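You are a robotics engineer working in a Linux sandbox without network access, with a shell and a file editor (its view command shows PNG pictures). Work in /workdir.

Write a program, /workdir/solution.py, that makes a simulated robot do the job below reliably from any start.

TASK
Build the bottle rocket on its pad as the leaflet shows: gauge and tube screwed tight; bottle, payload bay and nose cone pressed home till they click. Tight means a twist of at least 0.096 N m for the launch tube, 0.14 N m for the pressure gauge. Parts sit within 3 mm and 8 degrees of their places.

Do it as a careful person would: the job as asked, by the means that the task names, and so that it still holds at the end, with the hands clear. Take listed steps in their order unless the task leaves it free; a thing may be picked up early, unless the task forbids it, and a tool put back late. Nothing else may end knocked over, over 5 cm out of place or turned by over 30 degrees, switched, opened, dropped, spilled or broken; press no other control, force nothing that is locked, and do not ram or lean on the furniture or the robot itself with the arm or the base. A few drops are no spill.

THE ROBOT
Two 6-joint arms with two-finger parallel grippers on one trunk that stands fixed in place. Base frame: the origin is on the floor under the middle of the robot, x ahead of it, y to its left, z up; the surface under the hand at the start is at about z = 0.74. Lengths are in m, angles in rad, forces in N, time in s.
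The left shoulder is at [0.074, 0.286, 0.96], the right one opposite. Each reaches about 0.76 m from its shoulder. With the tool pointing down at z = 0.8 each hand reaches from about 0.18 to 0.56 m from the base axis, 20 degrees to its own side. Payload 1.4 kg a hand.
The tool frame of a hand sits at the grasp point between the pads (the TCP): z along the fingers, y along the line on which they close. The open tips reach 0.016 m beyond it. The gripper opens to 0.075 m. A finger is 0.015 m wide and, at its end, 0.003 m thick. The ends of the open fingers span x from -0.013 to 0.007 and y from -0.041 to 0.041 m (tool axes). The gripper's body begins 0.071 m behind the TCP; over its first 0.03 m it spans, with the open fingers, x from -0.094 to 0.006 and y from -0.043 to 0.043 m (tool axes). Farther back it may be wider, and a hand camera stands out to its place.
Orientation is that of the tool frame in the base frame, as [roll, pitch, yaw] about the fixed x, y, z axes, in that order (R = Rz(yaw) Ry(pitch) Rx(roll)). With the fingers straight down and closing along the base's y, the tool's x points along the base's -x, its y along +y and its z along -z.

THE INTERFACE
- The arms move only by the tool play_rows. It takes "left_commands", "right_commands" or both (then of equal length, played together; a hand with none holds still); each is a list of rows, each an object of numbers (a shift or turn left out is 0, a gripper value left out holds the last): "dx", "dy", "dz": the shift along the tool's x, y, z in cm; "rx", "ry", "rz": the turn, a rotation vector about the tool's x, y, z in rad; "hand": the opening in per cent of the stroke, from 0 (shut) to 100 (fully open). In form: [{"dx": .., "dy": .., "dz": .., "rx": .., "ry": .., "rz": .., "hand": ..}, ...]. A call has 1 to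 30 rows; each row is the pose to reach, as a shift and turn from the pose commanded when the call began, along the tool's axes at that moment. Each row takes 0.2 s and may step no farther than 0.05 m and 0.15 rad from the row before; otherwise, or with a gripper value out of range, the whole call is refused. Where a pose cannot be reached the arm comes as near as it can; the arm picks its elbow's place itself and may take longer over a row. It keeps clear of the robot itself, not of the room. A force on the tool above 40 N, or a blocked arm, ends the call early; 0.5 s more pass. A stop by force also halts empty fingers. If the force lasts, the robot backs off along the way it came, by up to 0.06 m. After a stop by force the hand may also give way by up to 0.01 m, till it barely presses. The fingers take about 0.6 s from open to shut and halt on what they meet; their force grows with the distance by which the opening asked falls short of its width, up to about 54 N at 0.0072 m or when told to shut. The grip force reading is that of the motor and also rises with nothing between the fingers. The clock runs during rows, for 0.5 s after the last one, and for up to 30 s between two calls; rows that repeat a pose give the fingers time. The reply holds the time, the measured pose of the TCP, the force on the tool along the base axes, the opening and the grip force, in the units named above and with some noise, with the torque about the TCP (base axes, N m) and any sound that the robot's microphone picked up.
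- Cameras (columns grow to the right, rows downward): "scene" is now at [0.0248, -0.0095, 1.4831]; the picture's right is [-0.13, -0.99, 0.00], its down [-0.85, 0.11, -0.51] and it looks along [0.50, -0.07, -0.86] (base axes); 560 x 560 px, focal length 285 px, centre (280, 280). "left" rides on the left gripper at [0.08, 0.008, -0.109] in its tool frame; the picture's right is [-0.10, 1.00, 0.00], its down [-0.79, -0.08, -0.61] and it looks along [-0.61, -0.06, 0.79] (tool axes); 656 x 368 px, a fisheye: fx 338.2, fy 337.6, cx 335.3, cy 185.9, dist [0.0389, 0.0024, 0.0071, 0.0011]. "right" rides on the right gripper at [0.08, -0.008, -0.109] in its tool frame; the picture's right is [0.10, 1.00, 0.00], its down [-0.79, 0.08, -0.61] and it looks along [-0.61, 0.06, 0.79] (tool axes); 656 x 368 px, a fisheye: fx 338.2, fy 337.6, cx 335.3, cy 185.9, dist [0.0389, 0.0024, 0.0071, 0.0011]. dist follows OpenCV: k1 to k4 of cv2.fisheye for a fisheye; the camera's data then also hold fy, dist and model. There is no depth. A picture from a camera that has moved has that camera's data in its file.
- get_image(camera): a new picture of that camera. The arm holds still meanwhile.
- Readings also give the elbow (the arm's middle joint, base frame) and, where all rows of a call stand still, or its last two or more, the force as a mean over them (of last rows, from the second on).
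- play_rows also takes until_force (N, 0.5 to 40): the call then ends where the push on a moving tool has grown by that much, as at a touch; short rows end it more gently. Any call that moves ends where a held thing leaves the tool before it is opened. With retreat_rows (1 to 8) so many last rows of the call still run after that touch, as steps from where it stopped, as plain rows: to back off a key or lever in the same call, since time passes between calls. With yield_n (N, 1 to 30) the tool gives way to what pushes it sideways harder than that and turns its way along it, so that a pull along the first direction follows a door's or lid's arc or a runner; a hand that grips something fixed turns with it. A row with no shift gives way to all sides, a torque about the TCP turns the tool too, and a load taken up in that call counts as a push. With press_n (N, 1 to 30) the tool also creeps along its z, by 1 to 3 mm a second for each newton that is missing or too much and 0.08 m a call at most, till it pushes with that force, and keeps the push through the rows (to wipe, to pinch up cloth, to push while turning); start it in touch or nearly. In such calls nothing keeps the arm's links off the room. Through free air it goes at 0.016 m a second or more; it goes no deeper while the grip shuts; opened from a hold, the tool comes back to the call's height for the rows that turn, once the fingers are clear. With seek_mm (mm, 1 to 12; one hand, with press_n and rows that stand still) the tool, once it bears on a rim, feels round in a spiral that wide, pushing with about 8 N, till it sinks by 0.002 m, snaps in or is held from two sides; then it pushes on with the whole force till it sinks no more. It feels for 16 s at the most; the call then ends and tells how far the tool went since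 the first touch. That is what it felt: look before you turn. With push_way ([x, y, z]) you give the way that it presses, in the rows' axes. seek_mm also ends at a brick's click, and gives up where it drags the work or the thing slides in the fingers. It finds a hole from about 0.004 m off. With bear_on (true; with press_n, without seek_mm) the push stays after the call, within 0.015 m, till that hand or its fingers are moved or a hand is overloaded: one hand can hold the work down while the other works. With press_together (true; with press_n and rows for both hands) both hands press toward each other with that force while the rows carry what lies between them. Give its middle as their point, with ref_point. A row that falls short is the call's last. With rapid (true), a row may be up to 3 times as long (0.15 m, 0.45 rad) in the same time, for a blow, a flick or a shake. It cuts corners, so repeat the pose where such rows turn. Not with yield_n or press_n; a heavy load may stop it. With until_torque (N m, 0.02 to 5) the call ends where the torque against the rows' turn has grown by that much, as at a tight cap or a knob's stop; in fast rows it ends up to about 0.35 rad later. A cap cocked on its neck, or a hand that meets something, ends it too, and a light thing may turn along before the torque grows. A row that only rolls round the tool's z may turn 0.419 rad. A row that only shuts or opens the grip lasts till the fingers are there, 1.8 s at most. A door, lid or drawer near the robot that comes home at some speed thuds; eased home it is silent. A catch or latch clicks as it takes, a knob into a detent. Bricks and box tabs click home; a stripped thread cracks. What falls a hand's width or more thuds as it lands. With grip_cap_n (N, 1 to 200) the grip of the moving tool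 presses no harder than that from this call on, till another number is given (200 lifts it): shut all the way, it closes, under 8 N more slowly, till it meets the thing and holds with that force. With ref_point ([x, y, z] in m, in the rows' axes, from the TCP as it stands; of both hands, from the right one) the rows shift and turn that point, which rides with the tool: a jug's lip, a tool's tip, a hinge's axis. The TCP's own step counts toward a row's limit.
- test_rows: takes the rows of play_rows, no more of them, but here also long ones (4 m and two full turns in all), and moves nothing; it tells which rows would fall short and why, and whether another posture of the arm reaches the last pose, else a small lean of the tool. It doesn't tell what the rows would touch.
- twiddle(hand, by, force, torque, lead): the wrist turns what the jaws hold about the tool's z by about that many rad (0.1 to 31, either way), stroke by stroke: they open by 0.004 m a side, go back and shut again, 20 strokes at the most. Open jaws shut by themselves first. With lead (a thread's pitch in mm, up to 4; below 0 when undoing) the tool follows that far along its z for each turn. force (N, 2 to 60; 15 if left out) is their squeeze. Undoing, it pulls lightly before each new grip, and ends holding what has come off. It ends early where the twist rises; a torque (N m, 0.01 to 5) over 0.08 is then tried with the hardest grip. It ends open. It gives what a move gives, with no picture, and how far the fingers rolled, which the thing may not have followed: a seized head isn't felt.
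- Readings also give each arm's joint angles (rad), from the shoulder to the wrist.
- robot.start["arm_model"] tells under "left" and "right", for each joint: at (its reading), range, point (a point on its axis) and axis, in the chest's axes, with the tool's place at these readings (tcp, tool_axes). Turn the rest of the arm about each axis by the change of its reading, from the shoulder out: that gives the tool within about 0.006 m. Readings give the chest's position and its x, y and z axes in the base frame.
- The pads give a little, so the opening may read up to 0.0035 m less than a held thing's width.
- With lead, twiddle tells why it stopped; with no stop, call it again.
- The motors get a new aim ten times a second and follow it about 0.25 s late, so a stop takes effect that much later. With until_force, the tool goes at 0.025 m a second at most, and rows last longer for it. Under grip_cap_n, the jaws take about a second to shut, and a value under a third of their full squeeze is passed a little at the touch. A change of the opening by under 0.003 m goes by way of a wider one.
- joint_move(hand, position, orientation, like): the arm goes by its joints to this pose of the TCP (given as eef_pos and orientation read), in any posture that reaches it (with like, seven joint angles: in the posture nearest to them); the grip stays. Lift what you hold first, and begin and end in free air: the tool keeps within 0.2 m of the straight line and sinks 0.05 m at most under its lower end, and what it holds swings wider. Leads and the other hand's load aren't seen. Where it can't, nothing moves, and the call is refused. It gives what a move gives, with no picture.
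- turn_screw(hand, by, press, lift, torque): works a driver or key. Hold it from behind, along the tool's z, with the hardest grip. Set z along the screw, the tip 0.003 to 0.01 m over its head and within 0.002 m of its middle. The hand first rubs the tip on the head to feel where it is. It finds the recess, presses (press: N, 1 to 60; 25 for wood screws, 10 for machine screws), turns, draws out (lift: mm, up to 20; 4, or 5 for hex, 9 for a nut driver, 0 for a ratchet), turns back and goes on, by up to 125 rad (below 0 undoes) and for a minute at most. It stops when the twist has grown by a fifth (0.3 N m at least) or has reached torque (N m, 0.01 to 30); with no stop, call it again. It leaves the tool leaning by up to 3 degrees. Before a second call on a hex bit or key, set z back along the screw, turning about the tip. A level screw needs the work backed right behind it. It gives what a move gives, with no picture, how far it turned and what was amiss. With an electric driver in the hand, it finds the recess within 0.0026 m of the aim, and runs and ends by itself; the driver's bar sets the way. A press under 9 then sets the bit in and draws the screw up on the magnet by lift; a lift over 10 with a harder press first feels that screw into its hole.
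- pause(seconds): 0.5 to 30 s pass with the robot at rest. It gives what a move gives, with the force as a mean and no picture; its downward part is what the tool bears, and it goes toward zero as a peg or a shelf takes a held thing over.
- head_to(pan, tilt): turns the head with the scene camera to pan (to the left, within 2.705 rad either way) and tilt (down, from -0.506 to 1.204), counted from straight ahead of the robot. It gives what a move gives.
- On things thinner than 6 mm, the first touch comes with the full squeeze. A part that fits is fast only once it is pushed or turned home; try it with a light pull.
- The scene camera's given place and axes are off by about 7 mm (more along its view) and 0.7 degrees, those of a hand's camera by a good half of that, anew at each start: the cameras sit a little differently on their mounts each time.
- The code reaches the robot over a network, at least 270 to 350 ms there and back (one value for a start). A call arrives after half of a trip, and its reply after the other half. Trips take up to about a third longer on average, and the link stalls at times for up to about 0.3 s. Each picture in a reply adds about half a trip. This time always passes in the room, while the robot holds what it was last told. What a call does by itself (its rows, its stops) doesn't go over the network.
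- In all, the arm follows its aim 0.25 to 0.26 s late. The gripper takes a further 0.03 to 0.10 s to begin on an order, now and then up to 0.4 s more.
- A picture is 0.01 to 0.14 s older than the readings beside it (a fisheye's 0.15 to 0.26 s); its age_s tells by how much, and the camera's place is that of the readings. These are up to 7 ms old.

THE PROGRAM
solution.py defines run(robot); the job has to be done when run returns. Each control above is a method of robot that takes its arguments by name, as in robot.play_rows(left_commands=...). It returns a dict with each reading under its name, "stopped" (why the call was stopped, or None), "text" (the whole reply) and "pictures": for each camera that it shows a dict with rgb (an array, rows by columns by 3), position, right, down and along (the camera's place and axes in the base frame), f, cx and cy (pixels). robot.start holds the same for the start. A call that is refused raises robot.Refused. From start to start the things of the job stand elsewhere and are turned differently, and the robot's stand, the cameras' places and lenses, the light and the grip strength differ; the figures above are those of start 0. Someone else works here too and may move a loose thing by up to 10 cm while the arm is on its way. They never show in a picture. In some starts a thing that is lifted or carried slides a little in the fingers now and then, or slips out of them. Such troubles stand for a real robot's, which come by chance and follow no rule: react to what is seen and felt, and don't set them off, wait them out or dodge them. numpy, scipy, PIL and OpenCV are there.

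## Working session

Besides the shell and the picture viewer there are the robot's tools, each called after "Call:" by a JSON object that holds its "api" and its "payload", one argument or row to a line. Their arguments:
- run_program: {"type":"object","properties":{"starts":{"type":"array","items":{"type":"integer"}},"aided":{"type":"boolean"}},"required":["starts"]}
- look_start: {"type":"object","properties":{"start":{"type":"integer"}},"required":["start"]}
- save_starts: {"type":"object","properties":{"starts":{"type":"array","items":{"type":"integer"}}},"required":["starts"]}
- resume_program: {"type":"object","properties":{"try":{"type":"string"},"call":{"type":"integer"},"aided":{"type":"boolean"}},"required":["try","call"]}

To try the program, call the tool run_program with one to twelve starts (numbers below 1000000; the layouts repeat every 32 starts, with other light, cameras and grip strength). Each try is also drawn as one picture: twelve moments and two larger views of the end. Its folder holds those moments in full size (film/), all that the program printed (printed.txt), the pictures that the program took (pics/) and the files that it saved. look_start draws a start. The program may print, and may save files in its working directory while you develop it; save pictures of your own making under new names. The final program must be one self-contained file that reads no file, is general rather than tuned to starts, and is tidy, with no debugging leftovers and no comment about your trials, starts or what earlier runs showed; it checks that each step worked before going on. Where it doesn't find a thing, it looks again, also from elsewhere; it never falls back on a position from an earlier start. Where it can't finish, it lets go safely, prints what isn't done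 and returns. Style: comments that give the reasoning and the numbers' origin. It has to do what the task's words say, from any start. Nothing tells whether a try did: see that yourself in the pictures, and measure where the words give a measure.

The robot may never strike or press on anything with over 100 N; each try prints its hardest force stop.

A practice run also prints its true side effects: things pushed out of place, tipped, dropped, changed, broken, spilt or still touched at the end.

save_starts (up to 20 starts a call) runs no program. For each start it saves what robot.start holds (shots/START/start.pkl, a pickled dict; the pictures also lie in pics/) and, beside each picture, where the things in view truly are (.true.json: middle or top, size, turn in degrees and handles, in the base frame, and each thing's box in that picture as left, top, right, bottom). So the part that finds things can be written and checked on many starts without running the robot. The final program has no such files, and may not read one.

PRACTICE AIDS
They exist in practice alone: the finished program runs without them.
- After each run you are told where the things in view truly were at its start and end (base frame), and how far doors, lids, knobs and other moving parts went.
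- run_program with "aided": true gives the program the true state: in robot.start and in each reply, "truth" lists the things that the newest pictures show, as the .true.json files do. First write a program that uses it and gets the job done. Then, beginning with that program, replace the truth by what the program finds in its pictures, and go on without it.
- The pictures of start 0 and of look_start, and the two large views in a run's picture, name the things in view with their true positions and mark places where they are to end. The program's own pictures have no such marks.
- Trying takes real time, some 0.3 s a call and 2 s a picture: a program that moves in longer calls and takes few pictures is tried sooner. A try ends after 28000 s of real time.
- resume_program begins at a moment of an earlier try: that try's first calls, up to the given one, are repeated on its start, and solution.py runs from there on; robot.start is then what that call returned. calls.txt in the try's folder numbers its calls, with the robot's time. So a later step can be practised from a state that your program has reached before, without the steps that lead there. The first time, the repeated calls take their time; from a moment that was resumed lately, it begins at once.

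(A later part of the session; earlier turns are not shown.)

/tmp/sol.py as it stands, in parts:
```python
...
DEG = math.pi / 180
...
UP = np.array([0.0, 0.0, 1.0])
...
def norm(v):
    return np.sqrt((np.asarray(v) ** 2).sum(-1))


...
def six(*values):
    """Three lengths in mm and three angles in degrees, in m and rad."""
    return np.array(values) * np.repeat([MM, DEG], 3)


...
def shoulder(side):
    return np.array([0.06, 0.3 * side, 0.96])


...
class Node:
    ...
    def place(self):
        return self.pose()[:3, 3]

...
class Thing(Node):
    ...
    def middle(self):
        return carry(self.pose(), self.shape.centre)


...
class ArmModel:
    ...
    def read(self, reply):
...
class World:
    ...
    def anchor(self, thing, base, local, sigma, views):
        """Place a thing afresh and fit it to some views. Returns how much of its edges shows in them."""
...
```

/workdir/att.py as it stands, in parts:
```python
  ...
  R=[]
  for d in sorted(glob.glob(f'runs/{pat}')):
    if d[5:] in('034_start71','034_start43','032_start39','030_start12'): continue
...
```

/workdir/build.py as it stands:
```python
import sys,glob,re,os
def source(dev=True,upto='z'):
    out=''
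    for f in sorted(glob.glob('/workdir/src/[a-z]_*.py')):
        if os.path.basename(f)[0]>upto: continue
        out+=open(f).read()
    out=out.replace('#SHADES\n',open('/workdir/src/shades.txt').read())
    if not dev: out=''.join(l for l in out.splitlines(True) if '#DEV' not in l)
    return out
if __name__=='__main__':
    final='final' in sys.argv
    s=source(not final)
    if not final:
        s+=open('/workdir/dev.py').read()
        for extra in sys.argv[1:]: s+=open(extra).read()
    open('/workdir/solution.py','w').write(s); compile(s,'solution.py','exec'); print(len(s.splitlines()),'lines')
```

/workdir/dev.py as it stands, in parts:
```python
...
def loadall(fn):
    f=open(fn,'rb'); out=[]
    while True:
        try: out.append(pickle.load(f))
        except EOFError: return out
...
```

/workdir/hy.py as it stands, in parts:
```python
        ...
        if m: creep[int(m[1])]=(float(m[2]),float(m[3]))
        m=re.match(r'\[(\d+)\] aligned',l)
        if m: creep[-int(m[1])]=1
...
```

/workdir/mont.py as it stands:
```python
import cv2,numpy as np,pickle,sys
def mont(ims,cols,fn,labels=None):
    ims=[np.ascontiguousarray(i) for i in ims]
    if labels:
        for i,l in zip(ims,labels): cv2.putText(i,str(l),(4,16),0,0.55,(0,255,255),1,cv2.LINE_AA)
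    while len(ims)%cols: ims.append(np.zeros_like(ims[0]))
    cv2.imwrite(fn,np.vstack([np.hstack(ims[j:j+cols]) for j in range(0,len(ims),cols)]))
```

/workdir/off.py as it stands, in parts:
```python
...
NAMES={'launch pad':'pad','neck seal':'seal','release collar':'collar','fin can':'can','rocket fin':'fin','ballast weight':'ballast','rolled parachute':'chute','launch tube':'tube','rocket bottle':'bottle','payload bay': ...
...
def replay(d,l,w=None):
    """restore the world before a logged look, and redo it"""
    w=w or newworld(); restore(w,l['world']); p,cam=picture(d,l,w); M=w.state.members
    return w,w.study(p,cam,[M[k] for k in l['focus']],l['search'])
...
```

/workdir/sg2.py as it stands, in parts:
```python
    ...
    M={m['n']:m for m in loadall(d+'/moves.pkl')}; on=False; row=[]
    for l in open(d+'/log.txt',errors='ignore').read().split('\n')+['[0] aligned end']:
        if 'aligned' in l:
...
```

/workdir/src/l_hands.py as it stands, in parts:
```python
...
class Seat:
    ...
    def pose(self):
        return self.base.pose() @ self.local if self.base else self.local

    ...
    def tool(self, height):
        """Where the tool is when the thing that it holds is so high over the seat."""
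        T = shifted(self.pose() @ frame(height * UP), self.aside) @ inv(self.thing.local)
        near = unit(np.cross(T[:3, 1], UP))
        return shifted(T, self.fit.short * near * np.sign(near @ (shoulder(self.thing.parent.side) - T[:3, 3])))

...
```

```bash
cd /workdir && export OMP_NUM_THREADS=1 OPENBLAS_NUM_THREADS=1; cat ov.py; cat off.py; cat src/c_parts.py
```

```text
# overlay crops centred on a thing: ov.py kind half zoom cols RUN:n,n ...
exec(open('/workdir/off.py').read())
kind,half,zoom,cols=sys.argv[1],int(sys.argv[2]),float(sys.argv[3]),int(sys.argv[4]); ims=[]
for a in sys.argv[5:]:
    r,ns=a.split(':'); d=rundir(r); L={l['n']:l for l in loadall(d+'/looks.pkl')}
    for n in map(int,ns.split(',')):
        w,v=replay(d,L[n]); t=w.parts[kind] if kind in w.parts else w.state.members[L[n]['focus'][0]]
        u=v.project(t.middle()); im=cv2.getRectSubPix(overlay(w,v,zoom,gamma=.7),(int(2*half*zoom),)*2,tuple(map(float,u*zoom)))
        cv2.putText(im,f'{r[-2:]}:{n}',(4,16),0,.55,(0,255,0),2); ims.append(im)
ims+=[ims[0]*0]*(-len(ims)%cols)
cv2.imwrite('v/a.png',np.vstack([np.hstack(ims[k:k+cols]) for k in range(0,len(ims),cols)]))
# offline helpers: exec'd on top of the program's source
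import sys,pickle,json,time,os,glob
sys.path.insert(0,'/workdir')
import build as _b
open('/tmp/sol.py','w').write(_b.source(upto=os.environ.get('UPTO','z')))
exec(compile(open('/tmp/sol.py').read(),'/tmp/sol.py','exec'))
from mont import mont
np.set_printoptions(precision=2,suppress=True,linewidth=200)
NAMES={'launch pad':'pad','neck seal':'seal','release collar':'collar','fin can':'can','rocket fin':'fin','ballast weight':'ballast','rolled parachute':'chute','launch tube':'tube','rocket bottle':'bottle','payload bay':'bay','nose cone':'nose','pressure gauge':'gauge','fin holder':'rack','bottle holder':'stand'}
def truepose(t):
    n=NAMES[t['name']]; R=rot_z(t['yaw']*DEG); p=np.array([*t['centre'][:2],t['foot_top_z'][0]])
    if n=='pad': p=p-R@[0.010,0,0]
    if n=='fin': p=p-R@[0.0275,0,0]
    return n,frame(p,R)
def layout(i):
    import tab; T=tab.things(i%32); out={}
    for k,t in T.items():
        if k!='fins': n,P=truepose(t); out[n]=P
    if 'rack' not in out:
        P=[truepose(t)[1] for t in T['fins']]
        out['rack']=frame([*(np.mean([p[:3,3] for p in P],0)+P[0][:3,0]*.0255)[:2],TABLE],P[0][:3,:3])
    P=out['tube']; out['stand']=frame([*(P[:3,3]-P[:3,0]*.05)[:2],TABLE],P[:3,:3]@rot_z(TURN/2))
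    return out
def overlay(w,view,zoom=1,crop=None,gamma=.8):
    im=(255*(np.clip(view.rgb[:,:,::-1],0,255)/255.)**gamma).astype(np.uint8)
    o=np.zeros(2)
    if crop: o=np.array(crop[:2]); im=im[crop[1]:crop[3],crop[0]:crop[2]]
    im=cv2.resize(im,None,fx=zoom,fy=zoom,interpolation=cv2.INTER_CUBIC)
    nodes=[t for t in w.things if t.known()]+(view.camera.parent.fingers if view.camera is not w.head_camera else [])
    for n,(e,c,s) in view.outlines(nodes,w.bodies(view.camera)).items():
        for p,cc in zip(view.project(carry(n.pose(),e[:,:3])),c):
            cv2.circle(im,tuple((((p-o+.5)*zoom-.5)*16).astype(int).tolist()),int(6+4*zoom),(255,255,0) if cc[0]!=cc[1] else (255,0,255),-1,cv2.LINE_AA,4)
    return im
_d=open('/workdir/dev.py').read()
exec(_d[_d.index('def snapshot'):_d.index('class Tap')]); exec(_d[_d.index('def loadall'):_d.index('CPU=[0]')])
from PIL import Image
class FakeRobot:
    def __init__(s,i=0): s.start=pickle.load(open(f'/workdir/shots/{i}/start.pkl','rb'))
def rundir(r):
    return glob.glob(f'/workdir/runs/{r}')[0] if '_' in str(r) else sorted(glob.glob(f'/workdir/runs/{int(r):03d}_*'))[0]
def newworld():
    r=FakeRobot(); return World(r.start,functools.partial(Arm,r))
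def picture(d,l,w):
    cam=w.state.members[l['camera']]; name='scene' if cam is w.head_camera else cam.parent.name
    return dict(l['pic'],rgb=np.array(Image.open(picfiles(d).get(l['n'],f"{d}/pics/000_{name}.png")).convert('RGB'))),cam
@functools.lru_cache(None)
def picfiles(d):
    calls=[int(x.split()[0]) for x in open(d+'/calls.txt') if 'get_image' in x]
    fs=sorted((f for f in glob.glob(d+'/pics/*.png') if not os.path.basename(f).startswith('000')),key=lambda f:int(os.path.basename(f).split('_')[0]))
    return dict(zip(calls[::-1],fs[::-1]))
def replay(d,l,w=None):
    """restore the world before a logged look, and redo it"""
    w=w or newworld(); restore(w,l['world']); p,cam=picture(d,l,w); M=w.state.members
    return w,w.study(p,cam,[M[k] for k in l['focus']],l['search'])
def setread(w,l):
    M=w.state.members
    for a in w.arms:
        e=l['world']['members'][M.index(a)]; T=e['reading']
        a.read({f'{a.name}_eef_pos':T[:3,3],f'{a.name}_orientation':Rotation.from_matrix(T[:3,:3]).as_euler('xyz'),f'{a.name}_finger_gap':e['gap'],f'{a.name}_wrist_force':e['force'],f'{a.name}_moment':e['moment']})
    w.head.local=l['world']['members'][M.index(w.head)]['local']
def note(*a): pass
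def rerun(d,each=None):
    """redo the survey of a run with the present code"""
    L=loadall(d+'/looks.pkl'); r=FakeRobot(); r.head_to=lambda **k:None; j=Job(r); w=j.world; M=w.state.members; it=iter(L); j.views=[]
    for a in w.arms: a.camera.local=L[0]['world']['members'][M.index(a.camera)]['local']
    def look(arm=None,*focus,widely=False):
        l=next(it); setread(w,l); p,cam=picture(d,l,w); v=w.study(p,cam,focus,widely); j.views.append(v)
        if each: each(w,v,l)
        return v
    j.look=j.look_from_above=look; j.travel=j.park=lambda *a,**k:None; j.survey()
    return j
def errors(w,i):
    L=layout(i); out={}
    for k,T in L.items():
        t=w.parts[k]
        out[k]=(t.place()-T[:3,3])*1e3 if t.known() else None
    return out
def load(d):
    i=int(d.split('start')[1]); w=newworld(); restore(w,pickle.load(open(f'/workdir/worlds/{i%32}.pkl','rb'))); V=[]
    for l in loadall(d+'/looks.pkl')[:13]:
        setread(w,l); p,cam=picture(d,l,w); v=View(p,cam,w.posture()); v.read_colours(w.bodies(cam),w.table_colours.get(cam)); V.append(v)
    return i,w,V
def atlook(r,n):
    """a Job whose world is as it was just after the look at call n"""
    d=rundir(r); l=[l for l in loadall(d+'/looks.pkl') if l['n']==n][0]; j=Job(FakeRobot()); w,v=replay(d,l,j.world); j.view=v
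    if l.get('grip'): j.grip=Grip(**l['grip'])
    return j
def show(r,ns,out='v/a.png',cols=2,after=True,zoom=1,crop=None):
    d=rundir(r); L=loadall(d+'/looks.pkl'); ims=[]
    for l in L:
        if l['n'] in ns:
            w,v=replay(d,l); im=overlay(w,v,zoom,crop); im=cv2.resize(im,(656,368)) if im.shape[0]==560 and not crop else im
            cv2.putText(im,str(l['n']),(5,20),0,.6,(0,255,0),2); ims.append(im)
    ims+=[ims[0]*0]*(-len(ims)%cols)
    cv2.imwrite(out,np.vstack([np.hstack(ims[k:k+cols]) for k in range(0,len(ims),cols)]))
def fitted(name):
    d='/workdir/runs/'+name; w=newworld(); restore(w,pickle.load(open(f'/workdir/fitted/{name}.pkl','rb'))); V=[]
    for l in loadall(d+'/looks.pkl')[:13]:
        setread(w,l); p,cam=picture(d,l,w); V.append(View(p,cam,w.posture()))
    return w,V
FITTED=sorted(os.path.basename(f)[:-4] for f in glob.glob('/workdir/fitted/*.pkl'))


# ---------------------------------------------------------------------------
# The things on the table and the robot's own body, as measured from pictures
# ---------------------------------------------------------------------------

# Each part's frame has its origin in the middle of its foot (a fin's: under the back of its
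# T-shaped root, x toward the tip). The colour 'any' stands for what is clear or has no one colour.
# 'lit' is white that faces the sky, and so is brighter than the table.
COLOURS = ['table', 'green', 'red', 'yellow', 'blue', 'orange', 'wood', 'white', 'lit', 'grey', 'lead',
           'black', 'brass', 'paper', 'hand', 'any']
WHITE, LIT, ANY = map(COLOURS.index, ('white', 'lit', 'any'))
PAD_TOP = 22 * MM
SOCKET_PLACE, STUD_PLACE = (-0.028, -0.001, PAD_TOP), (0.0835, -0.0365, PAD_TOP)
RACK_SLOTS = [frame([-0.0255, y, 0.006]) for y in (-0.063, -0.021, 0.021, 0.063)]
STAND_HOLE = frame([-0.05, 0, 0.006])
CAN_PIVOT = 0.024 * UP      # over the collar's foot; the can rocks about it as on a ball
RAILS = [frame(0.03075 * level(k * TURN / 4) + 0.0115 * UP, rot_z(k * TURN / 4)) for k in range(4)]


def ring(colour, inner, outer, height):
    profile = [(inner, 0), (outer, 0), (outer, height), (inner, height), (inner, 0)]
    return Shape().turned(colour, profile, soft=[4]).post(outer, 0, height)


def can_shape():
    can = Shape().turned('blue', [(19.4, 0), (29.7, 0), (29.7, 63), (27.8, 63), (27.8, 12),
                                  (19.4, 2), (19.4, 0)], soft=[4, 5])
    for k, s in itertools.product(range(4), (-1, 1)):
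        place = frame(R=rot_z(k * TURN / 4))
        can.box('blue', (28.5, 38), (s * 5.6, s * 8), (8, 55.8), place=place)
        can.box('blue', (35.1, 37.99), (s * 2.65, s * 6), (8.01, 55.79), place=place)
    return can.post(30, 0, 63).solid((-38, 38), (-8, 8), (8, 56)).solid((-8, 8), (-38, 38), (8, 56))


def fin_shape():
    blade = [(3, 0), (55.1, 0), (55.1, 21.2), (11.9, 64), (3, 64)]
    # The root counts as 7 mm longer than it is, so that fingers on the blade keep well off it.
    fin = Shape().box('red', (0, 4.1), (-5, 5), (0, 64)).solid((0, 11.5), (-5, 5), (0, 64))
    for x, z in (55, 26), (45, 37), (34, 48), (23, 58), (13, 64):
        fin.solid((0, x), (-2, 2), (0, z))
    return fin.block('red', [(x, y, z) for x, z in blade for y in (-2, 2)])


def rack_shape():
    rack = Shape().box('wood', (-42, 42), (-80.5, 80.5), (0, 5.5))
    for slot, s in itertools.product(RACK_SLOTS, (-1, 1)):
        rack.box('wood', (9, 51), (s * 2.5, s * 7), (-1, 9), place=slot, edges=False)
    return rack.solid((-42, 42), (-81, 81), (0, 6)).solid((-17, 26), (-70, 70), (0, 15))


def leaflet_shape():
    """A card that leans back on a folded foot; x runs along it, y away from its reader."""
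    slope = frame(R=rot_x(-0.5))
    # Only its lowest part is told by its colour: the rest is full of print, and has the wall behind it.
    sheet = (Shape().box('paper', (-210, 210), (0, 2), (0, 90), place=slope)
             .box('any', (-210, 210), (0, 2), (90, 302), place=slope)
             .box('green', (94, 191), (-0.2, 1), (18, 75), place=slope))
    for z in range(0, 260, 20):
        sheet.solid((-215, 215), (0.54 * z - 3, 190), (z, z + 20))
    return sheet


SHAPES = {name: shape.done() for name, shape in dict(
    pad=Shape().box('green', (-113, 113), (-70, 70), (0, 20.5))
    .solid((-113, 113), (-70, 70), (0, 22)).solid((113, 133), (-30, 30), (0, 16)),
    socket=Shape().turned('grey', [(16.1, -1), (16.1, 20), (11.7, 20), (10.2, 18), (10.2, 2),
                                   (0, 2)], soft=[4]).post(16, 0, 20),
    stud=Shape().turned('brass', [(5, -1), (5, 9), (4, 10), (0, 10)], soft=[1]).post(6, 0, 12),
    rack=rack_shape(),
    stand=Shape().box('wood', (-85.5, 85.5), (-32, 32), (0, 22))
    .solid((-86, 86), (-32, 32), (0, 22)),
    leaflet=leaflet_shape(),
    rocket=Shape().turned('any', [(0, 0), (30, 0), (30, 180), (0, 180)]).post(30, 0, 180).post(80, 50, 100),
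    gauge=Shape().turned('brass', [(0, 0), (11.5, 0), (11.5, 13.2, 'black'), (19.7, 13.2),
                                   (19.7, 28), (18, 28, 'lit'), (0, 28)])
    .post(12, 0, 13).post(20, 13, 28),
    tube=ring('white', 6.5, 10, 95),
    seal=ring('black', 10.5, 16.5, 7.4),
    collar=Shape().turned('yellow', [(17.3, 0), (29.1, 0), (29.1, 4.4), (23.9, 4.4), (23.9, 46),
                                     (17.3, 46), (17.3, 0)], soft=[6]).post(29, 0, 5).post(24, 0, 46),
    can=can_shape(),
    fin=fin_shape(),
    bottle=Shape().turned('any', [(13, 0), (13, 9.6, 'red'), (13, 15.3, 'any'), (15, 18), (13, 22),
                                  (25, 60), (26, 78.3, 'red'), (26, 87.3, 'any'), (26, 94.8, 'red'),
                                  (26, 103.8, 'any'), (25.5, 132), (18, 139), (0, 139)])
    .post(16, 0, 40).post(26, 40, 139),
    bay=Shape().turned('white', [(0, 22), (26.9, 22), (26.9, 0), (30.2, 0), (30.2, 24), (26.2, 24),
                                 (26.2, 32.6), (23.3, 32.6), (23.3, 24, 'lit'), (0, 24)], soft=[1])
    .post(30, 0, 24).post(26, 0, 33),
    ballast=Shape().turned('lead', [(0, 0), (21.25, 0), (21.25, 18), (14.5, 18, 'black'),
                                    (14.5, 12.9, 'lead'), (0, 12.9)]).post(21.3, 0, 18),
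    chute=Shape().turned('orange', [(0, 0), (10.7, 0), (13.6, 2.9), (13.6, 14.9, 'white'),
                                    (13.6, 19.5, 'orange'), (13.6, 31.1), (10.7, 34), (0, 34)])
    .post(14, 0, 34),
    nose=Shape().turned('red', [(0, 50), (26.7, 30), (26.7, 0), (29.1, 0), (29.2, 20), (29.6, 35),
                                (28.3, 50), (24.5, 62), (17.7, 75), (11, 84), (5.7, 90.5), (0, 93)],
                        soft=[1])
    .post(29.6, 0, 56).post(24, 0, 72).post(15, 0, 87).post(6, 0, 93),
).items()}

# A finger's cross-sections from the tip back: z, x of its front and back, y of its inner and
# outer face at the front, y of its outer face at the back; y counts from where the pads meet.
FINGER = np.array([(15.0, 6.6, -5.7, 0.0, 2.65, 2.65),
                   (-12.1, 6.5, -28.4, 0.65, 7.6, 5.0),
                   (-50.5, 6.7, -64.7, 3.7, 23.3, 9.0),
                   (-60.0, 4.5, -80.0, 4.5, 25.2, 12.0)])


def finger_shape(side):
    finger = Shape()
    rings = [[(front, side * inner, z), (front, side * outer, z), (back, side * inner, z),
              (back, side * thin, z)] for z, front, back, inner, outer, thin in FINGER]
    for a, b in zip(rings, rings[1:]):
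        finger.block('hand', a + b)
    return finger.done()


FINGERS = {side: finger_shape(side) for side in (-1, 1)}
# The gripper's body with its slides, its motor, and the camera on its stalk, in the tool's frame.
PALM = (Shape().box('any', (-94, 8), (-58, 58), (-101, -61))
        .box('any', (-80, -8), (-36, 36), (-200, -101))
        .box('any', (-10, 66), (-12, 12), (-135, -112)).done())
CAMERA_CASE = Shape().box('any', (62, 100), (-24, 24), (-132, -92)).done()
TRUNK = (Shape().box('any', (-80, 160), (-435, 435), (795, 857))
         .solid((-80, 165), (-440, 440), (790, 862)).post(60, 857, 1500).done())
LINK = Shape().turned('any', [(0, -50), (56, -50), (56, 310), (0, 310)]).done()
```

```bash
cd /workdir && cat src/f_view.py
```

```text
# ---------------------------------------------------------------------------
# Pictures: colours, templates and edges
# ---------------------------------------------------------------------------

# A pixel is described by log(red / green), log(blue / green) and log brightness, each less the
# table's, which takes out the light and the camera's colour cast. Each row is one shade of a
# colour: the mean of these three, their standard deviations, and their correlations.
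#SHADES


def shade_weights():
    """Each shade's log likelihood, as weights on the products of a pixel's three figures."""
    rows = []
    for _, *figures in SHADES:
        mean, sigma, (ab, ac, bc) = np.reshape(figures, (3, 3))
        C = np.array([[1, ab, ac], [ab, 1, bc], [ac, bc, 1]]) * np.outer(sigma, sigma)
        M = np.c_[np.eye(3), -mean]
        Q = -0.5 * M.T @ np.linalg.inv(C) @ M
        Q[3, 3] -= 0.5 * math.log(np.linalg.det(C))
        rows.append((Q * (2 - np.eye(4)))[np.triu_indices(4)])
    return np.float32(rows)


def cast(bodies, eye, rays):
    """For each ray: the depth, the number of the body, the face and the colour that it meets."""
    depth = np.full(len(rays), 9.0)
    who, face, colour = np.full(len(rays), -1), np.zeros(len(rays), int), np.zeros(len(rays), int)
    for i, (shape, T, _) in enumerate(bodies):
        hit, d, f = shape.cast((eye - T[:3, 3]) @ T[:3, :3], rays, T[:3, :3])
        nearer = d < depth[hit]
        hit, f = hit[nearer], f[nearer]
        paint = shape.paint if T[2, 2] > 0.8 else np.where(shape.paint == LIT, WHITE, shape.paint)
        depth[hit], who[hit], face[hit], colour[hit] = d[nearer], i, f, paint[f]
    return depth, who, face, colour


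def grid(low, counts, step):
    u, v = np.meshgrid(*(low[k] + step * np.arange(counts[k]) for k in (0, 1)))
    return np.stack([u, v], -1)


class View:
    """One picture, with its lens and the likeness of each pixel to each colour."""

    WEIGHTS = shade_weights()

    def __init__(self, picture, camera, posture):
        self.camera, self.posture = camera, posture
        self.rgb = cv2.GaussianBlur(np.float32(picture['rgb']), (0, 0), 0.7)
        self.size = np.array(self.rgb.shape[1::-1])
        self.f = np.array([picture['f'], picture.get('fy', picture['f'])])
        self.centre = np.array([picture['cx'], picture['cy']])
        self.bulge = np.r_[1, picture['dist']] if 'dist' in picture else None
        self.likeness = self.brightness = None

    def project(self, X):
        T = self.camera.pose()
        X = (X - T[:3, 3]) @ T[:3, :3]
        r = norm(X[..., :2]) + 1e-12
        a = np.minimum(np.arctan2(r, X[..., 2]), 1.45)
        out = np.tan(a) if self.bulge is None else a * np.polyval(self.bulge[::-1], a * a)
        return X[..., :2] * (out / r)[..., None] * self.f + self.centre

    def rays(self, uv):
        xy = (uv.reshape(-1, 2) - self.centre) / self.f
        r = norm(xy) + 1e-12
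        a = np.arctan(r) if self.bulge is None else r
        for _ in range(0 if self.bulge is None else 5):
            a = r / np.polyval(self.bulge[::-1], a * a)
        return np.c_[xy * (np.sin(a) / r)[:, None], np.cos(a)] @ self.camera.pose()[:3, :3].T

    def cast(self, bodies, uv):
        found = cast(bodies, self.camera.place(), self.rays(uv))
        return [a.reshape(uv.shape[:-1]) for a in found]

    def on_plane(self, uv, z):
        eye, rays = self.camera.place(), self.rays(uv)
        along = (z - eye[2]) / np.minimum(rays[:, 2], -0.02)
        return (eye + rays * along[:, None]).reshape(uv.shape[:-1] + (3,))

    def shows(self, uv, margin=0):
        return ((uv >= margin) & (uv <= self.size - 1 - margin)).all(-1)

    def scale(self, X):
        """Pixels for each metre at X."""
        return self.f[0] / norm(X - self.camera.place())

    def slopes(self, X, ways):
        """How far, in pixels along ways, the points X move for each unit of their twist."""
        moved = self.project(X + 1e-5 * np.r_[np.zeros((1, 3)), np.eye(3)][:, None])
        D = ((moved[1:] - moved[0]) * ways).sum(-1).T / 1e-5
        return np.hstack([D, np.cross(X, D)])

    def figures(self, bodies, last):
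        """Each pixel's three figures, and the table's colour that they were counted from."""
        logs = np.log(self.rgb + 8) @ np.float32([[1, 0, 1 / 3], [-1, -1, 1 / 3], [0, 1, 1 / 3]])
        uv = grid((6, 6), self.size // 12, 12)
        x, y, _ = np.moveaxis(self.on_plane(uv, TABLE), -1, 0)
        samples = logs[uv[..., 1], uv[..., 0]]
        bare = (self.cast(bodies, uv)[1] < 0) & (x > 0.2) & (x < 0.8) & (abs(y) < 0.6)
        # The table is the commonest greyish blue in sight.
        bluish = samples[bare & (norm(samples[..., :2] - [-0.12, 0.1]) < 0.25)
                         & (samples[..., 1] > samples[..., 0] - 0.03)]
        table = np.median(bluish, 0) if len(bluish) > 40 or last is None and len(bluish) else last
        if table is None:
            raise Trouble('the table is not in sight')
        # Sun and shade change it from place to place, and what stands there along with it.
        weight = np.float32(bare & (norm((samples - table) / [0.08, 0.08, 0.9]) < 1))[..., None]
        near = cv2.GaussianBlur(np.dstack([(samples - table) * weight, weight]), (0, 0), 3)
        figures = logs - table - cv2.resize(near[..., :3] / (near[..., 3:] + 0.05), tuple(self.size))
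        # Where white is too bright for the camera, its tint is lost.
        figures[(self.rgb[..., 0] > 246) & (self.rgb[..., 2] > 215)] = SHADES[-1][1:4]
        return figures, table

    def read_colours(self, bodies, last):
        figures, table = self.figures(bodies, last)
        terms = np.vstack([figures.reshape(-1, 3).T, np.ones((1, self.size.prod()), np.float32)])
        i, j = np.triu_indices(4)
        odds = self.WEIGHTS @ (terms[i] * terms[j])
        # -2 is the log likelihood of a colour that belongs to nothing here.
        best = np.maximum(odds.max(0), -2)
        self.likeness = np.full((len(COLOURS), self.size.prod()), 0.6, np.float16)
        for c, colour in enumerate(COLOURS[:ANY]):
            own = odds[[name == colour for name, *_ in SHADES]].max(0)
            self.likeness[c] = 1 / (1 + ((best - own) / 3) ** 2)
        self.brightness = math.exp(table[2])
        return table

    def like(self, colour, uv):
        u, v = np.moveaxis(np.clip(np.rint(uv), 0, self.size - 1).astype(int), -1, 0)
        return np.float32(self.likeness[colour, v * self.size[0] + u])

    def match(self, group, others, reach, detail=26):
        """Slide a drawing of some bodies over the picture, by up to reach pixels.

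        Returns a score from -1 (not there) over 0 (can't tell) to 1, the share of the drawing
        that is in sight, the best shift, and that shift's covariance."""
        corners = np.vstack([carry(T, shape.corners) for shape, T, _ in group])
        uv = np.clip(self.project(corners), -0.3 * self.size, 1.3 * self.size)
        step = max(1.0, math.sqrt(np.ptp(uv, axis=0).prod()) / detail, reach / 24)
        n = math.ceil(reach / step)
        counts = (np.ptp(uv, axis=0) / step).astype(int) + 8 + 2 * n
        uv = grid(uv.min(0) - (n + 3) * step, counts, step)
        inner = slice(n, counts[1] - n), slice(n, counts[0] - n)
        depth, who, _, colour = self.cast(group, uv[inner])
        behind, _, _, backdrop = self.cast(others, uv)
        drawn = (who >= 0) & (colour != ANY)
        if not drawn.any():
            return 0, 0, None, None
        clear = self.shows(uv) & (behind > depth.min())
        seen = drawn & (depth < behind[inner] + 0.002)
        share = (seen & clear[inner]).sum() / drawn.sum()
        if seen.sum() < 8:
            return 0, share, None, None
        usual = self.like(backdrop, uv)
        # Beyond the table lies a pale wall, against which white proves nothing.
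        wall = (behind > 8) & (abs(self.on_plane(uv, TABLE)[..., :2] - AREA[0]) > np.add(AREA[1], 0.1)).any(-1)
        usual[wall] = np.maximum(usual[wall], self.like(WHITE, uv[wall]))

        def slide(values, mask):
            return cv2.matchTemplate(np.float32(values * clear), np.float32(mask), cv2.TM_CCORR)

        gains = {c: self.like(c, uv) - usual for c in np.unique(colour[seen])}
        gain = sum(slide(values, seen & (colour == c)) for c, values in gains.items())
        count = slide(1, seen)
        # Its colours have to end at its outline.
        near, far = (cv2.dilate(np.uint8(who >= 0), np.ones((k, k))) for k in (3, 7))
        stray = slide(np.max([0 * usual, *gains.values()], 0), far > near) / (slide(1, far > near) + 4)
        scores = gain / np.maximum(count, max(0.5 * seen.sum(), 10)) - stray
        shifts = grid((-n * step, -n * step), scores.shape[::-1], step).reshape(-1, 2)
        scores = scores.ravel()
        best = scores.argmax()
        weights = np.exp((scores - scores[best]) / 0.03)
        weights /= weights.sum()
        near_best = weights * (norm(shifts - shifts[best]) < 1.5 * step)
        shift = near_best @ shifts / near_best.sum()
        spread = (shifts - shift).T * weights @ (shifts - shift) + np.eye(2) * (1 + 0.7 * step) ** 2
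        return scores[best], count.ravel()[best] / drawn.sum(), shift, spread

    def outlines(self, nodes, bodies):
        """For each node, sample the edges that ought to show: points and tangents in its own
        frame, the colours on either side, and which side is the node's (0: both)."""
        eye, drafts = self.camera.place(), []
        for node in nodes:
            T = node.pose()
            edges = node.shape.edges(carry(inv(T), eye))
            apart = max(1.0, 2.5 / (self.scale(T[:3, 3]) * MM), len(edges) / 700)
            edges = edges[np.arange(0, len(edges), apart).astype(int)]
            X, uv, normal, stretch = self.edge_places(T, edges)
            keep = self.shows(uv, 6) & (stretch > 0.35)
            drafts.append((edges[keep], norm(X - eye)[keep],
                           uv[keep, None] + normal[keep, None] * np.c_[[-2.2, -0.5, 0.5, 2.2]]))
        hits = self.cast(bodies, np.vstack([draft[2] for draft in drafts]))
        ends = np.cumsum([len(draft[0]) for draft in drafts])[:-1]
        samples = {}
        for node, (edges, distance, _), depth, who, face, colour in zip(
                nodes, drafts, *(np.split(a, ends) for a in hits)):
            own = who[:, 1:3] == [owner for _, _, owner in bodies].index(node)
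            beyond = depth[:, 1:3] - distance[:, None]
            slop = 1 / self.scale(node.place())
            in_sight = ((beyond > np.where(own, -0.01, -0.002) - 3 * slop).all(1)
                        & (own & (beyond < 0.005 + 3 * slop)).any(1))
            face = 1000 * who + face
            crease = (face[:, 1] != face[:, 2]) | (abs(beyond[:, 0] - beyond[:, 1]) > 0.008)
            alone = (face[:, 0] == face[:, 1]) & (face[:, 2] == face[:, 3])
            contrast = ((colour[:, 1] != colour[:, 2]) & (colour[:, 0] == colour[:, 1])
                        & (colour[:, 2] == colour[:, 3]))
            painted = (own & (colour[:, 1:3] != ANY)).any(1)
            keep = in_sight & painted & (contrast | crease & alone & (node.kind != 'finger'))
            samples[node] = edges[keep], colour[keep, 1:3], (own[:, 0] * 1.0 - own[:, 1])[keep]
        return samples

    def support(self, node, bodies):
        """For each sample of a node's edges, how much better than by chance an edge shows just there."""
        edges, colours, _ = self.outlines([node], bodies)[node]
        if len(edges) < 6:
            return np.zeros(1)
        _, uv, normal, _ = self.edge_places(node.pose(), edges)
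        miss, quality = self.find_edges(uv, normal, colours, 2)
        return quality / (1 + miss ** 2) - 0.1

    def edge_places(self, T, edges):
        X = carry(T, edges[:, :3])
        uv = self.project(X)
        along = self.project(X + edges[:, 3:] @ T[:3, :3].T * 1e-4) - uv
        return X, uv, unit(along)[:, ::-1] * [1, -1], norm(along) / (1e-4 * self.scale(X))

    def find_edges(self, uv, normal, colours, reach):
        """How far along each normal the edge is found, and how well it shows (0 to 1)."""
        pitch = 0.5 if reach < 4 else 1.0
        n = round(1 / pitch)
        s = np.arange(-reach - 4, reach + 4.01, pitch)
        line = uv[:, None] + s[:, None] * normal[:, None]
        aside = normal[:, None, ::-1] * [1, -1]
        rgb = sum(cv2.remap(self.rgb, np.float32(line + k * aside), None, cv2.INTER_LINEAR,
                            borderMode=cv2.BORDER_REPLICATE) for k in (-1, 0, 1)) / 3
        lead = self.like(colours[:, :1], line) - self.like(colours[:, 1:], line)

        def at(values, pixels):
            """The values that many pixels on from each place within reach."""
            start = round((4 + pixels) * n)
            return values[:, start:start + len(s) - 8 * n]

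        d = pitch
        before, here, after = (norm(at(rgb, k + d) - at(rgb, k - d)) / (2 * d * self.brightness)
                               for k in (-d, 0, d))
        change = sum(at(lead, -k) - at(lead, k) for k in (1, 2, 3)) / 3
        s = s[4 * n:-4 * n]
        contrast = colours[:, :1] != colours[:, 1:]
        quality = here / (here + 0.04) * np.where(contrast, np.clip(0.35 + 0.5 * change, 0.05, 1), 0.6)
        quality *= (here > before) & (here >= after) & (here > 0.015)
        best = np.arange(len(uv)), (quality * np.exp(-(s / reach) ** 2)).argmax(1)
        before, here, after = before[best], here[best], after[best]
        peak = np.clip(0.5 * (before - after) / (before - 2 * here + after - 1e-9), -0.5, 0.5)
        return s[best[1]] + pitch * peak, quality[best]
```

```bash
cd /workdir && export OMP_NUM_THREADS=1 OPENBLAS_NUM_THREADS=1; python3 ov.py bottle 110 2.2 4 038_start111:1022,1023,1052,1055 038_start112:705,706,771,783
```

```text
(no output)
```

View /workdir/v/a.png

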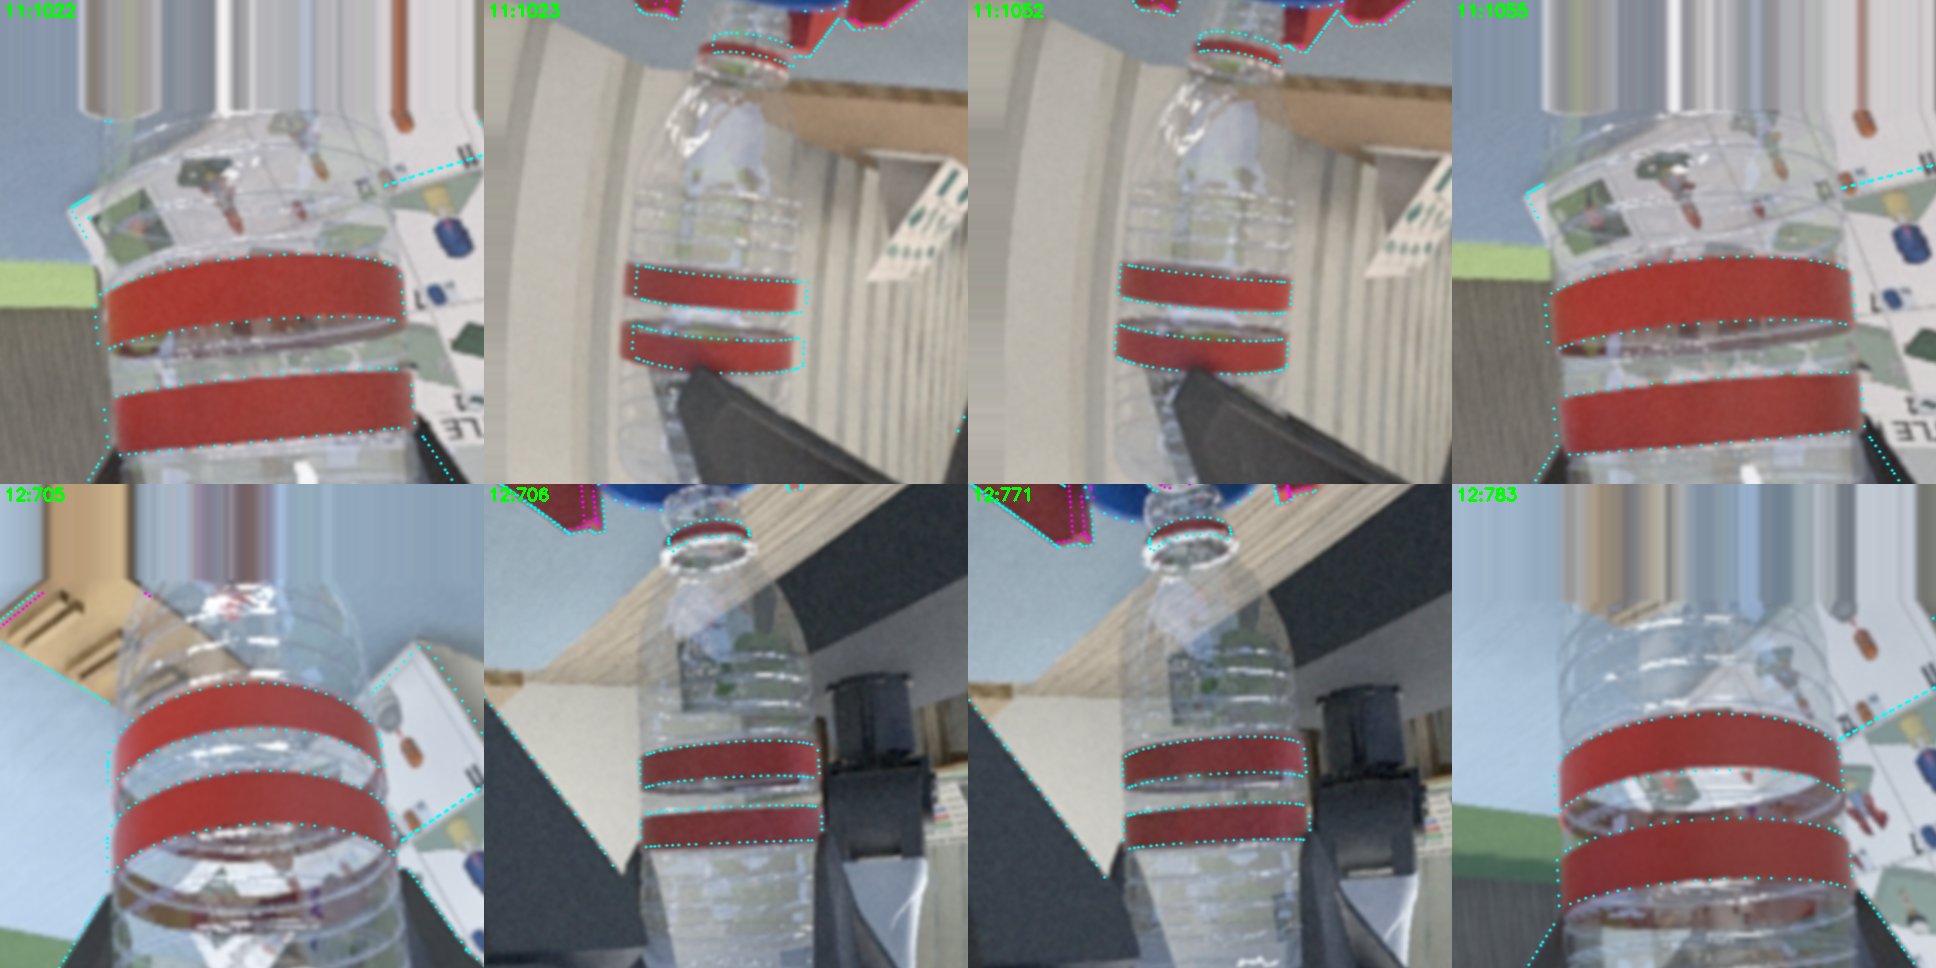

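```bash
cd /workdir && export OMP_NUM_THREADS=1 OPENBLAS_NUM_THREADS=1; cat > bb.py <<'EOF'
# bias of a held thing against its base, per run, at the looks while lining up
exec(open('/workdir/off.py').read())
import re
kind=sys.argv[1]
def err(w,l,x):
    c=[t for t in l['truth'] or [] if NAMES.get(t['name'])==x.kind]
    if not c: return None
    p=x.middle(); t=min(c,key=lambda t:norm(p-t['centre'])); return (p-t['centre'])*1e3
for pat in sys.argv[2:]:
  for d in sorted(glob.glob(f'runs/{pat}')):
    ns=[int(m) for m in re.findall(r'\[(\d+)\] aligned '+kind,open(d+'/log.txt').read())]
    if not ns: continue
    L={l['n']:l for l in loadall(d+'/looks.pkl')}
    n=ns[0]
    if n+1 not in L or n+2 not in L: continue
    out=f'{d[5:]:14s} tries {len(ns):2d}'
    w,v=replay(d,L[n+2]); M=w.state.members; x,b=[M[k] for k in L[n+2]['focus']]
    eb=err(w,L[n+2],b); arm=x.parent
    if eb is None: continue
    y=arm.tool[:3,1]; f=np.cross(y,UP); f*=np.sign(f@(x.place()-shoulder(arm.side))); A=np.array([f,y,UP])
    out+=f' {arm.name[0]} tilt {math.degrees(math.acos(-arm.tool[2,2])):.0f} both {A@(err(w,L[n+2],x)-eb)}'
    for k in (1,2):
        w,v=replay(d,L[n+k]); x=w.state.members[L[n+k]['focus'][0]]
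        for _ in range(2): s=w.anchor(x,x.parent,x.local,six(4,0.4,4,0.7,5,0.7),[v])
        e=err(w,L[n+k],x)
        out+=f' | {"hold" if k==1 else "help"} {A@(e-eb)} lean {A@x.pose()[:3,2]/DEG*[1,1,0]}'[:-5]+f' s{s:.0f}' if e is not None else ''
    print(out,flush=True)
EOF
sed -i 's/precision=2/precision=1/' off.py; python3 bb.py bottle '038*' '034*'
```

```text
038_start111   tries  8 l tilt 59 both [-3.6  0.1  0.6] | hold [-4.6  0.5  0.9] lean [-0.3  0.3  s44 | help [-0.2  0.1  1.5] lean [ 0.8 -1.5  s49
038_start112   tries 10 l tilt 32 both [-1.4  0.4  0.4] | hold [ 0.6  0.4 -2.4] lean [ 0.9 -0.1  s56 | help [0.8 0.2 1.7] lean [ 0.6 -0.9  s54
038_start113   tries  1 l tilt 71 both [-0.7 -0.4 -0.3] | hold [-1.7 -0.1 -0.5] lean [-0.1 -0.   s39 | help [-0.1 -0.3  0.3] lean [-0.6 -1.5  s48
038_start114   tries  5 l tilt 34 both [0.5 1.3 1. ] | hold [0.4 1.3 0.4] lean [-0.5 -0.2  s55 | help [0.9 1.2 1.5] lean [-2.2 -1.9  s54
038_start121   tries  2 l tilt 32 both [-0.6  0.7  1.2] | hold [ 0.3  0.3 -0.8] lean [ 1.  -0.3  s61 | help [0.  0.7 1.7] lean [-1.4 -1.8  s51
038_start122   tries  1 l tilt 49 both [-0.1 -0.9  0.9] | hold [-3.9 -0.9  3.8] lean [-3.1  0.4  s36 | help [-0.2 -0.9  1.5] lean [ 1.7 -1.8  s53
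038_start126   tries  1 l tilt 60 both [-1.8  0.9  0.1] | hold [-3.1  1.4  0.1] lean [-0.8 -0.3  s47 | help [-1.4  0.9  0.9] lean [ 0.5 -1.6  s42
038_start127   tries  1 l tilt 50 both [-1.3  2.   0.7] | hold [-5.   2.2  3.8] lean [-3.9  0.6  s43 | help [-1.3  2.   0.7] lean [-0.2  0.1  s0
034_start51    tries  1 l tilt 49 both [ 0.6 -1.   1.5] | hold [-2.8 -1.   4.3] lean [-1.7  0.6  s35 | help [ 1.1 -1.2  1.9] lean [ 2.3 -1.7  s53
034_start53    tries  1 l tilt 32 both [-0.2  0.4  1. ] | hold [ 1.   0.4 -0.5] lean [ 0.9 -0.4  s51 | help [0.2 0.4 1.4] lean [-1.2 -1.8  s52
034_start54    tries  1 l tilt 32 both [-0.1 -1.3  0.7] | hold [ 1.6 -1.3 -2.2] lean [1.7 0.8 s54 | help [ 0.4 -1.3  1.5] lean [-1.8 -0.2  s43
034_start66    tries  1 l tilt 30 both [0.1 0.9 1.5] | hold [-0.4  1.1  1.8] lean [ 0.2 -0.7  s55 | help [0.8 0.7 1.7] lean [ 0.2 -1.7  s52
034_start74    tries  8 l tilt 32 both [-1.7 -0.3  1.1] | hold [ 0.1 -0.1 -0.5] lean [ 0.9 -0.3  s55 | help [ 0.8 -0.5  2.1] lean [1.7 0.3 s46
034_start76    tries  7 l tilt 32 both [-1.4  0.1  0.7] | hold [-0.1  0.3 -0.6] lean [ 0.8 -0.   s50 | help [-0.8 -0.3  1.6] lean [ 1.7 -1.3  s47
```

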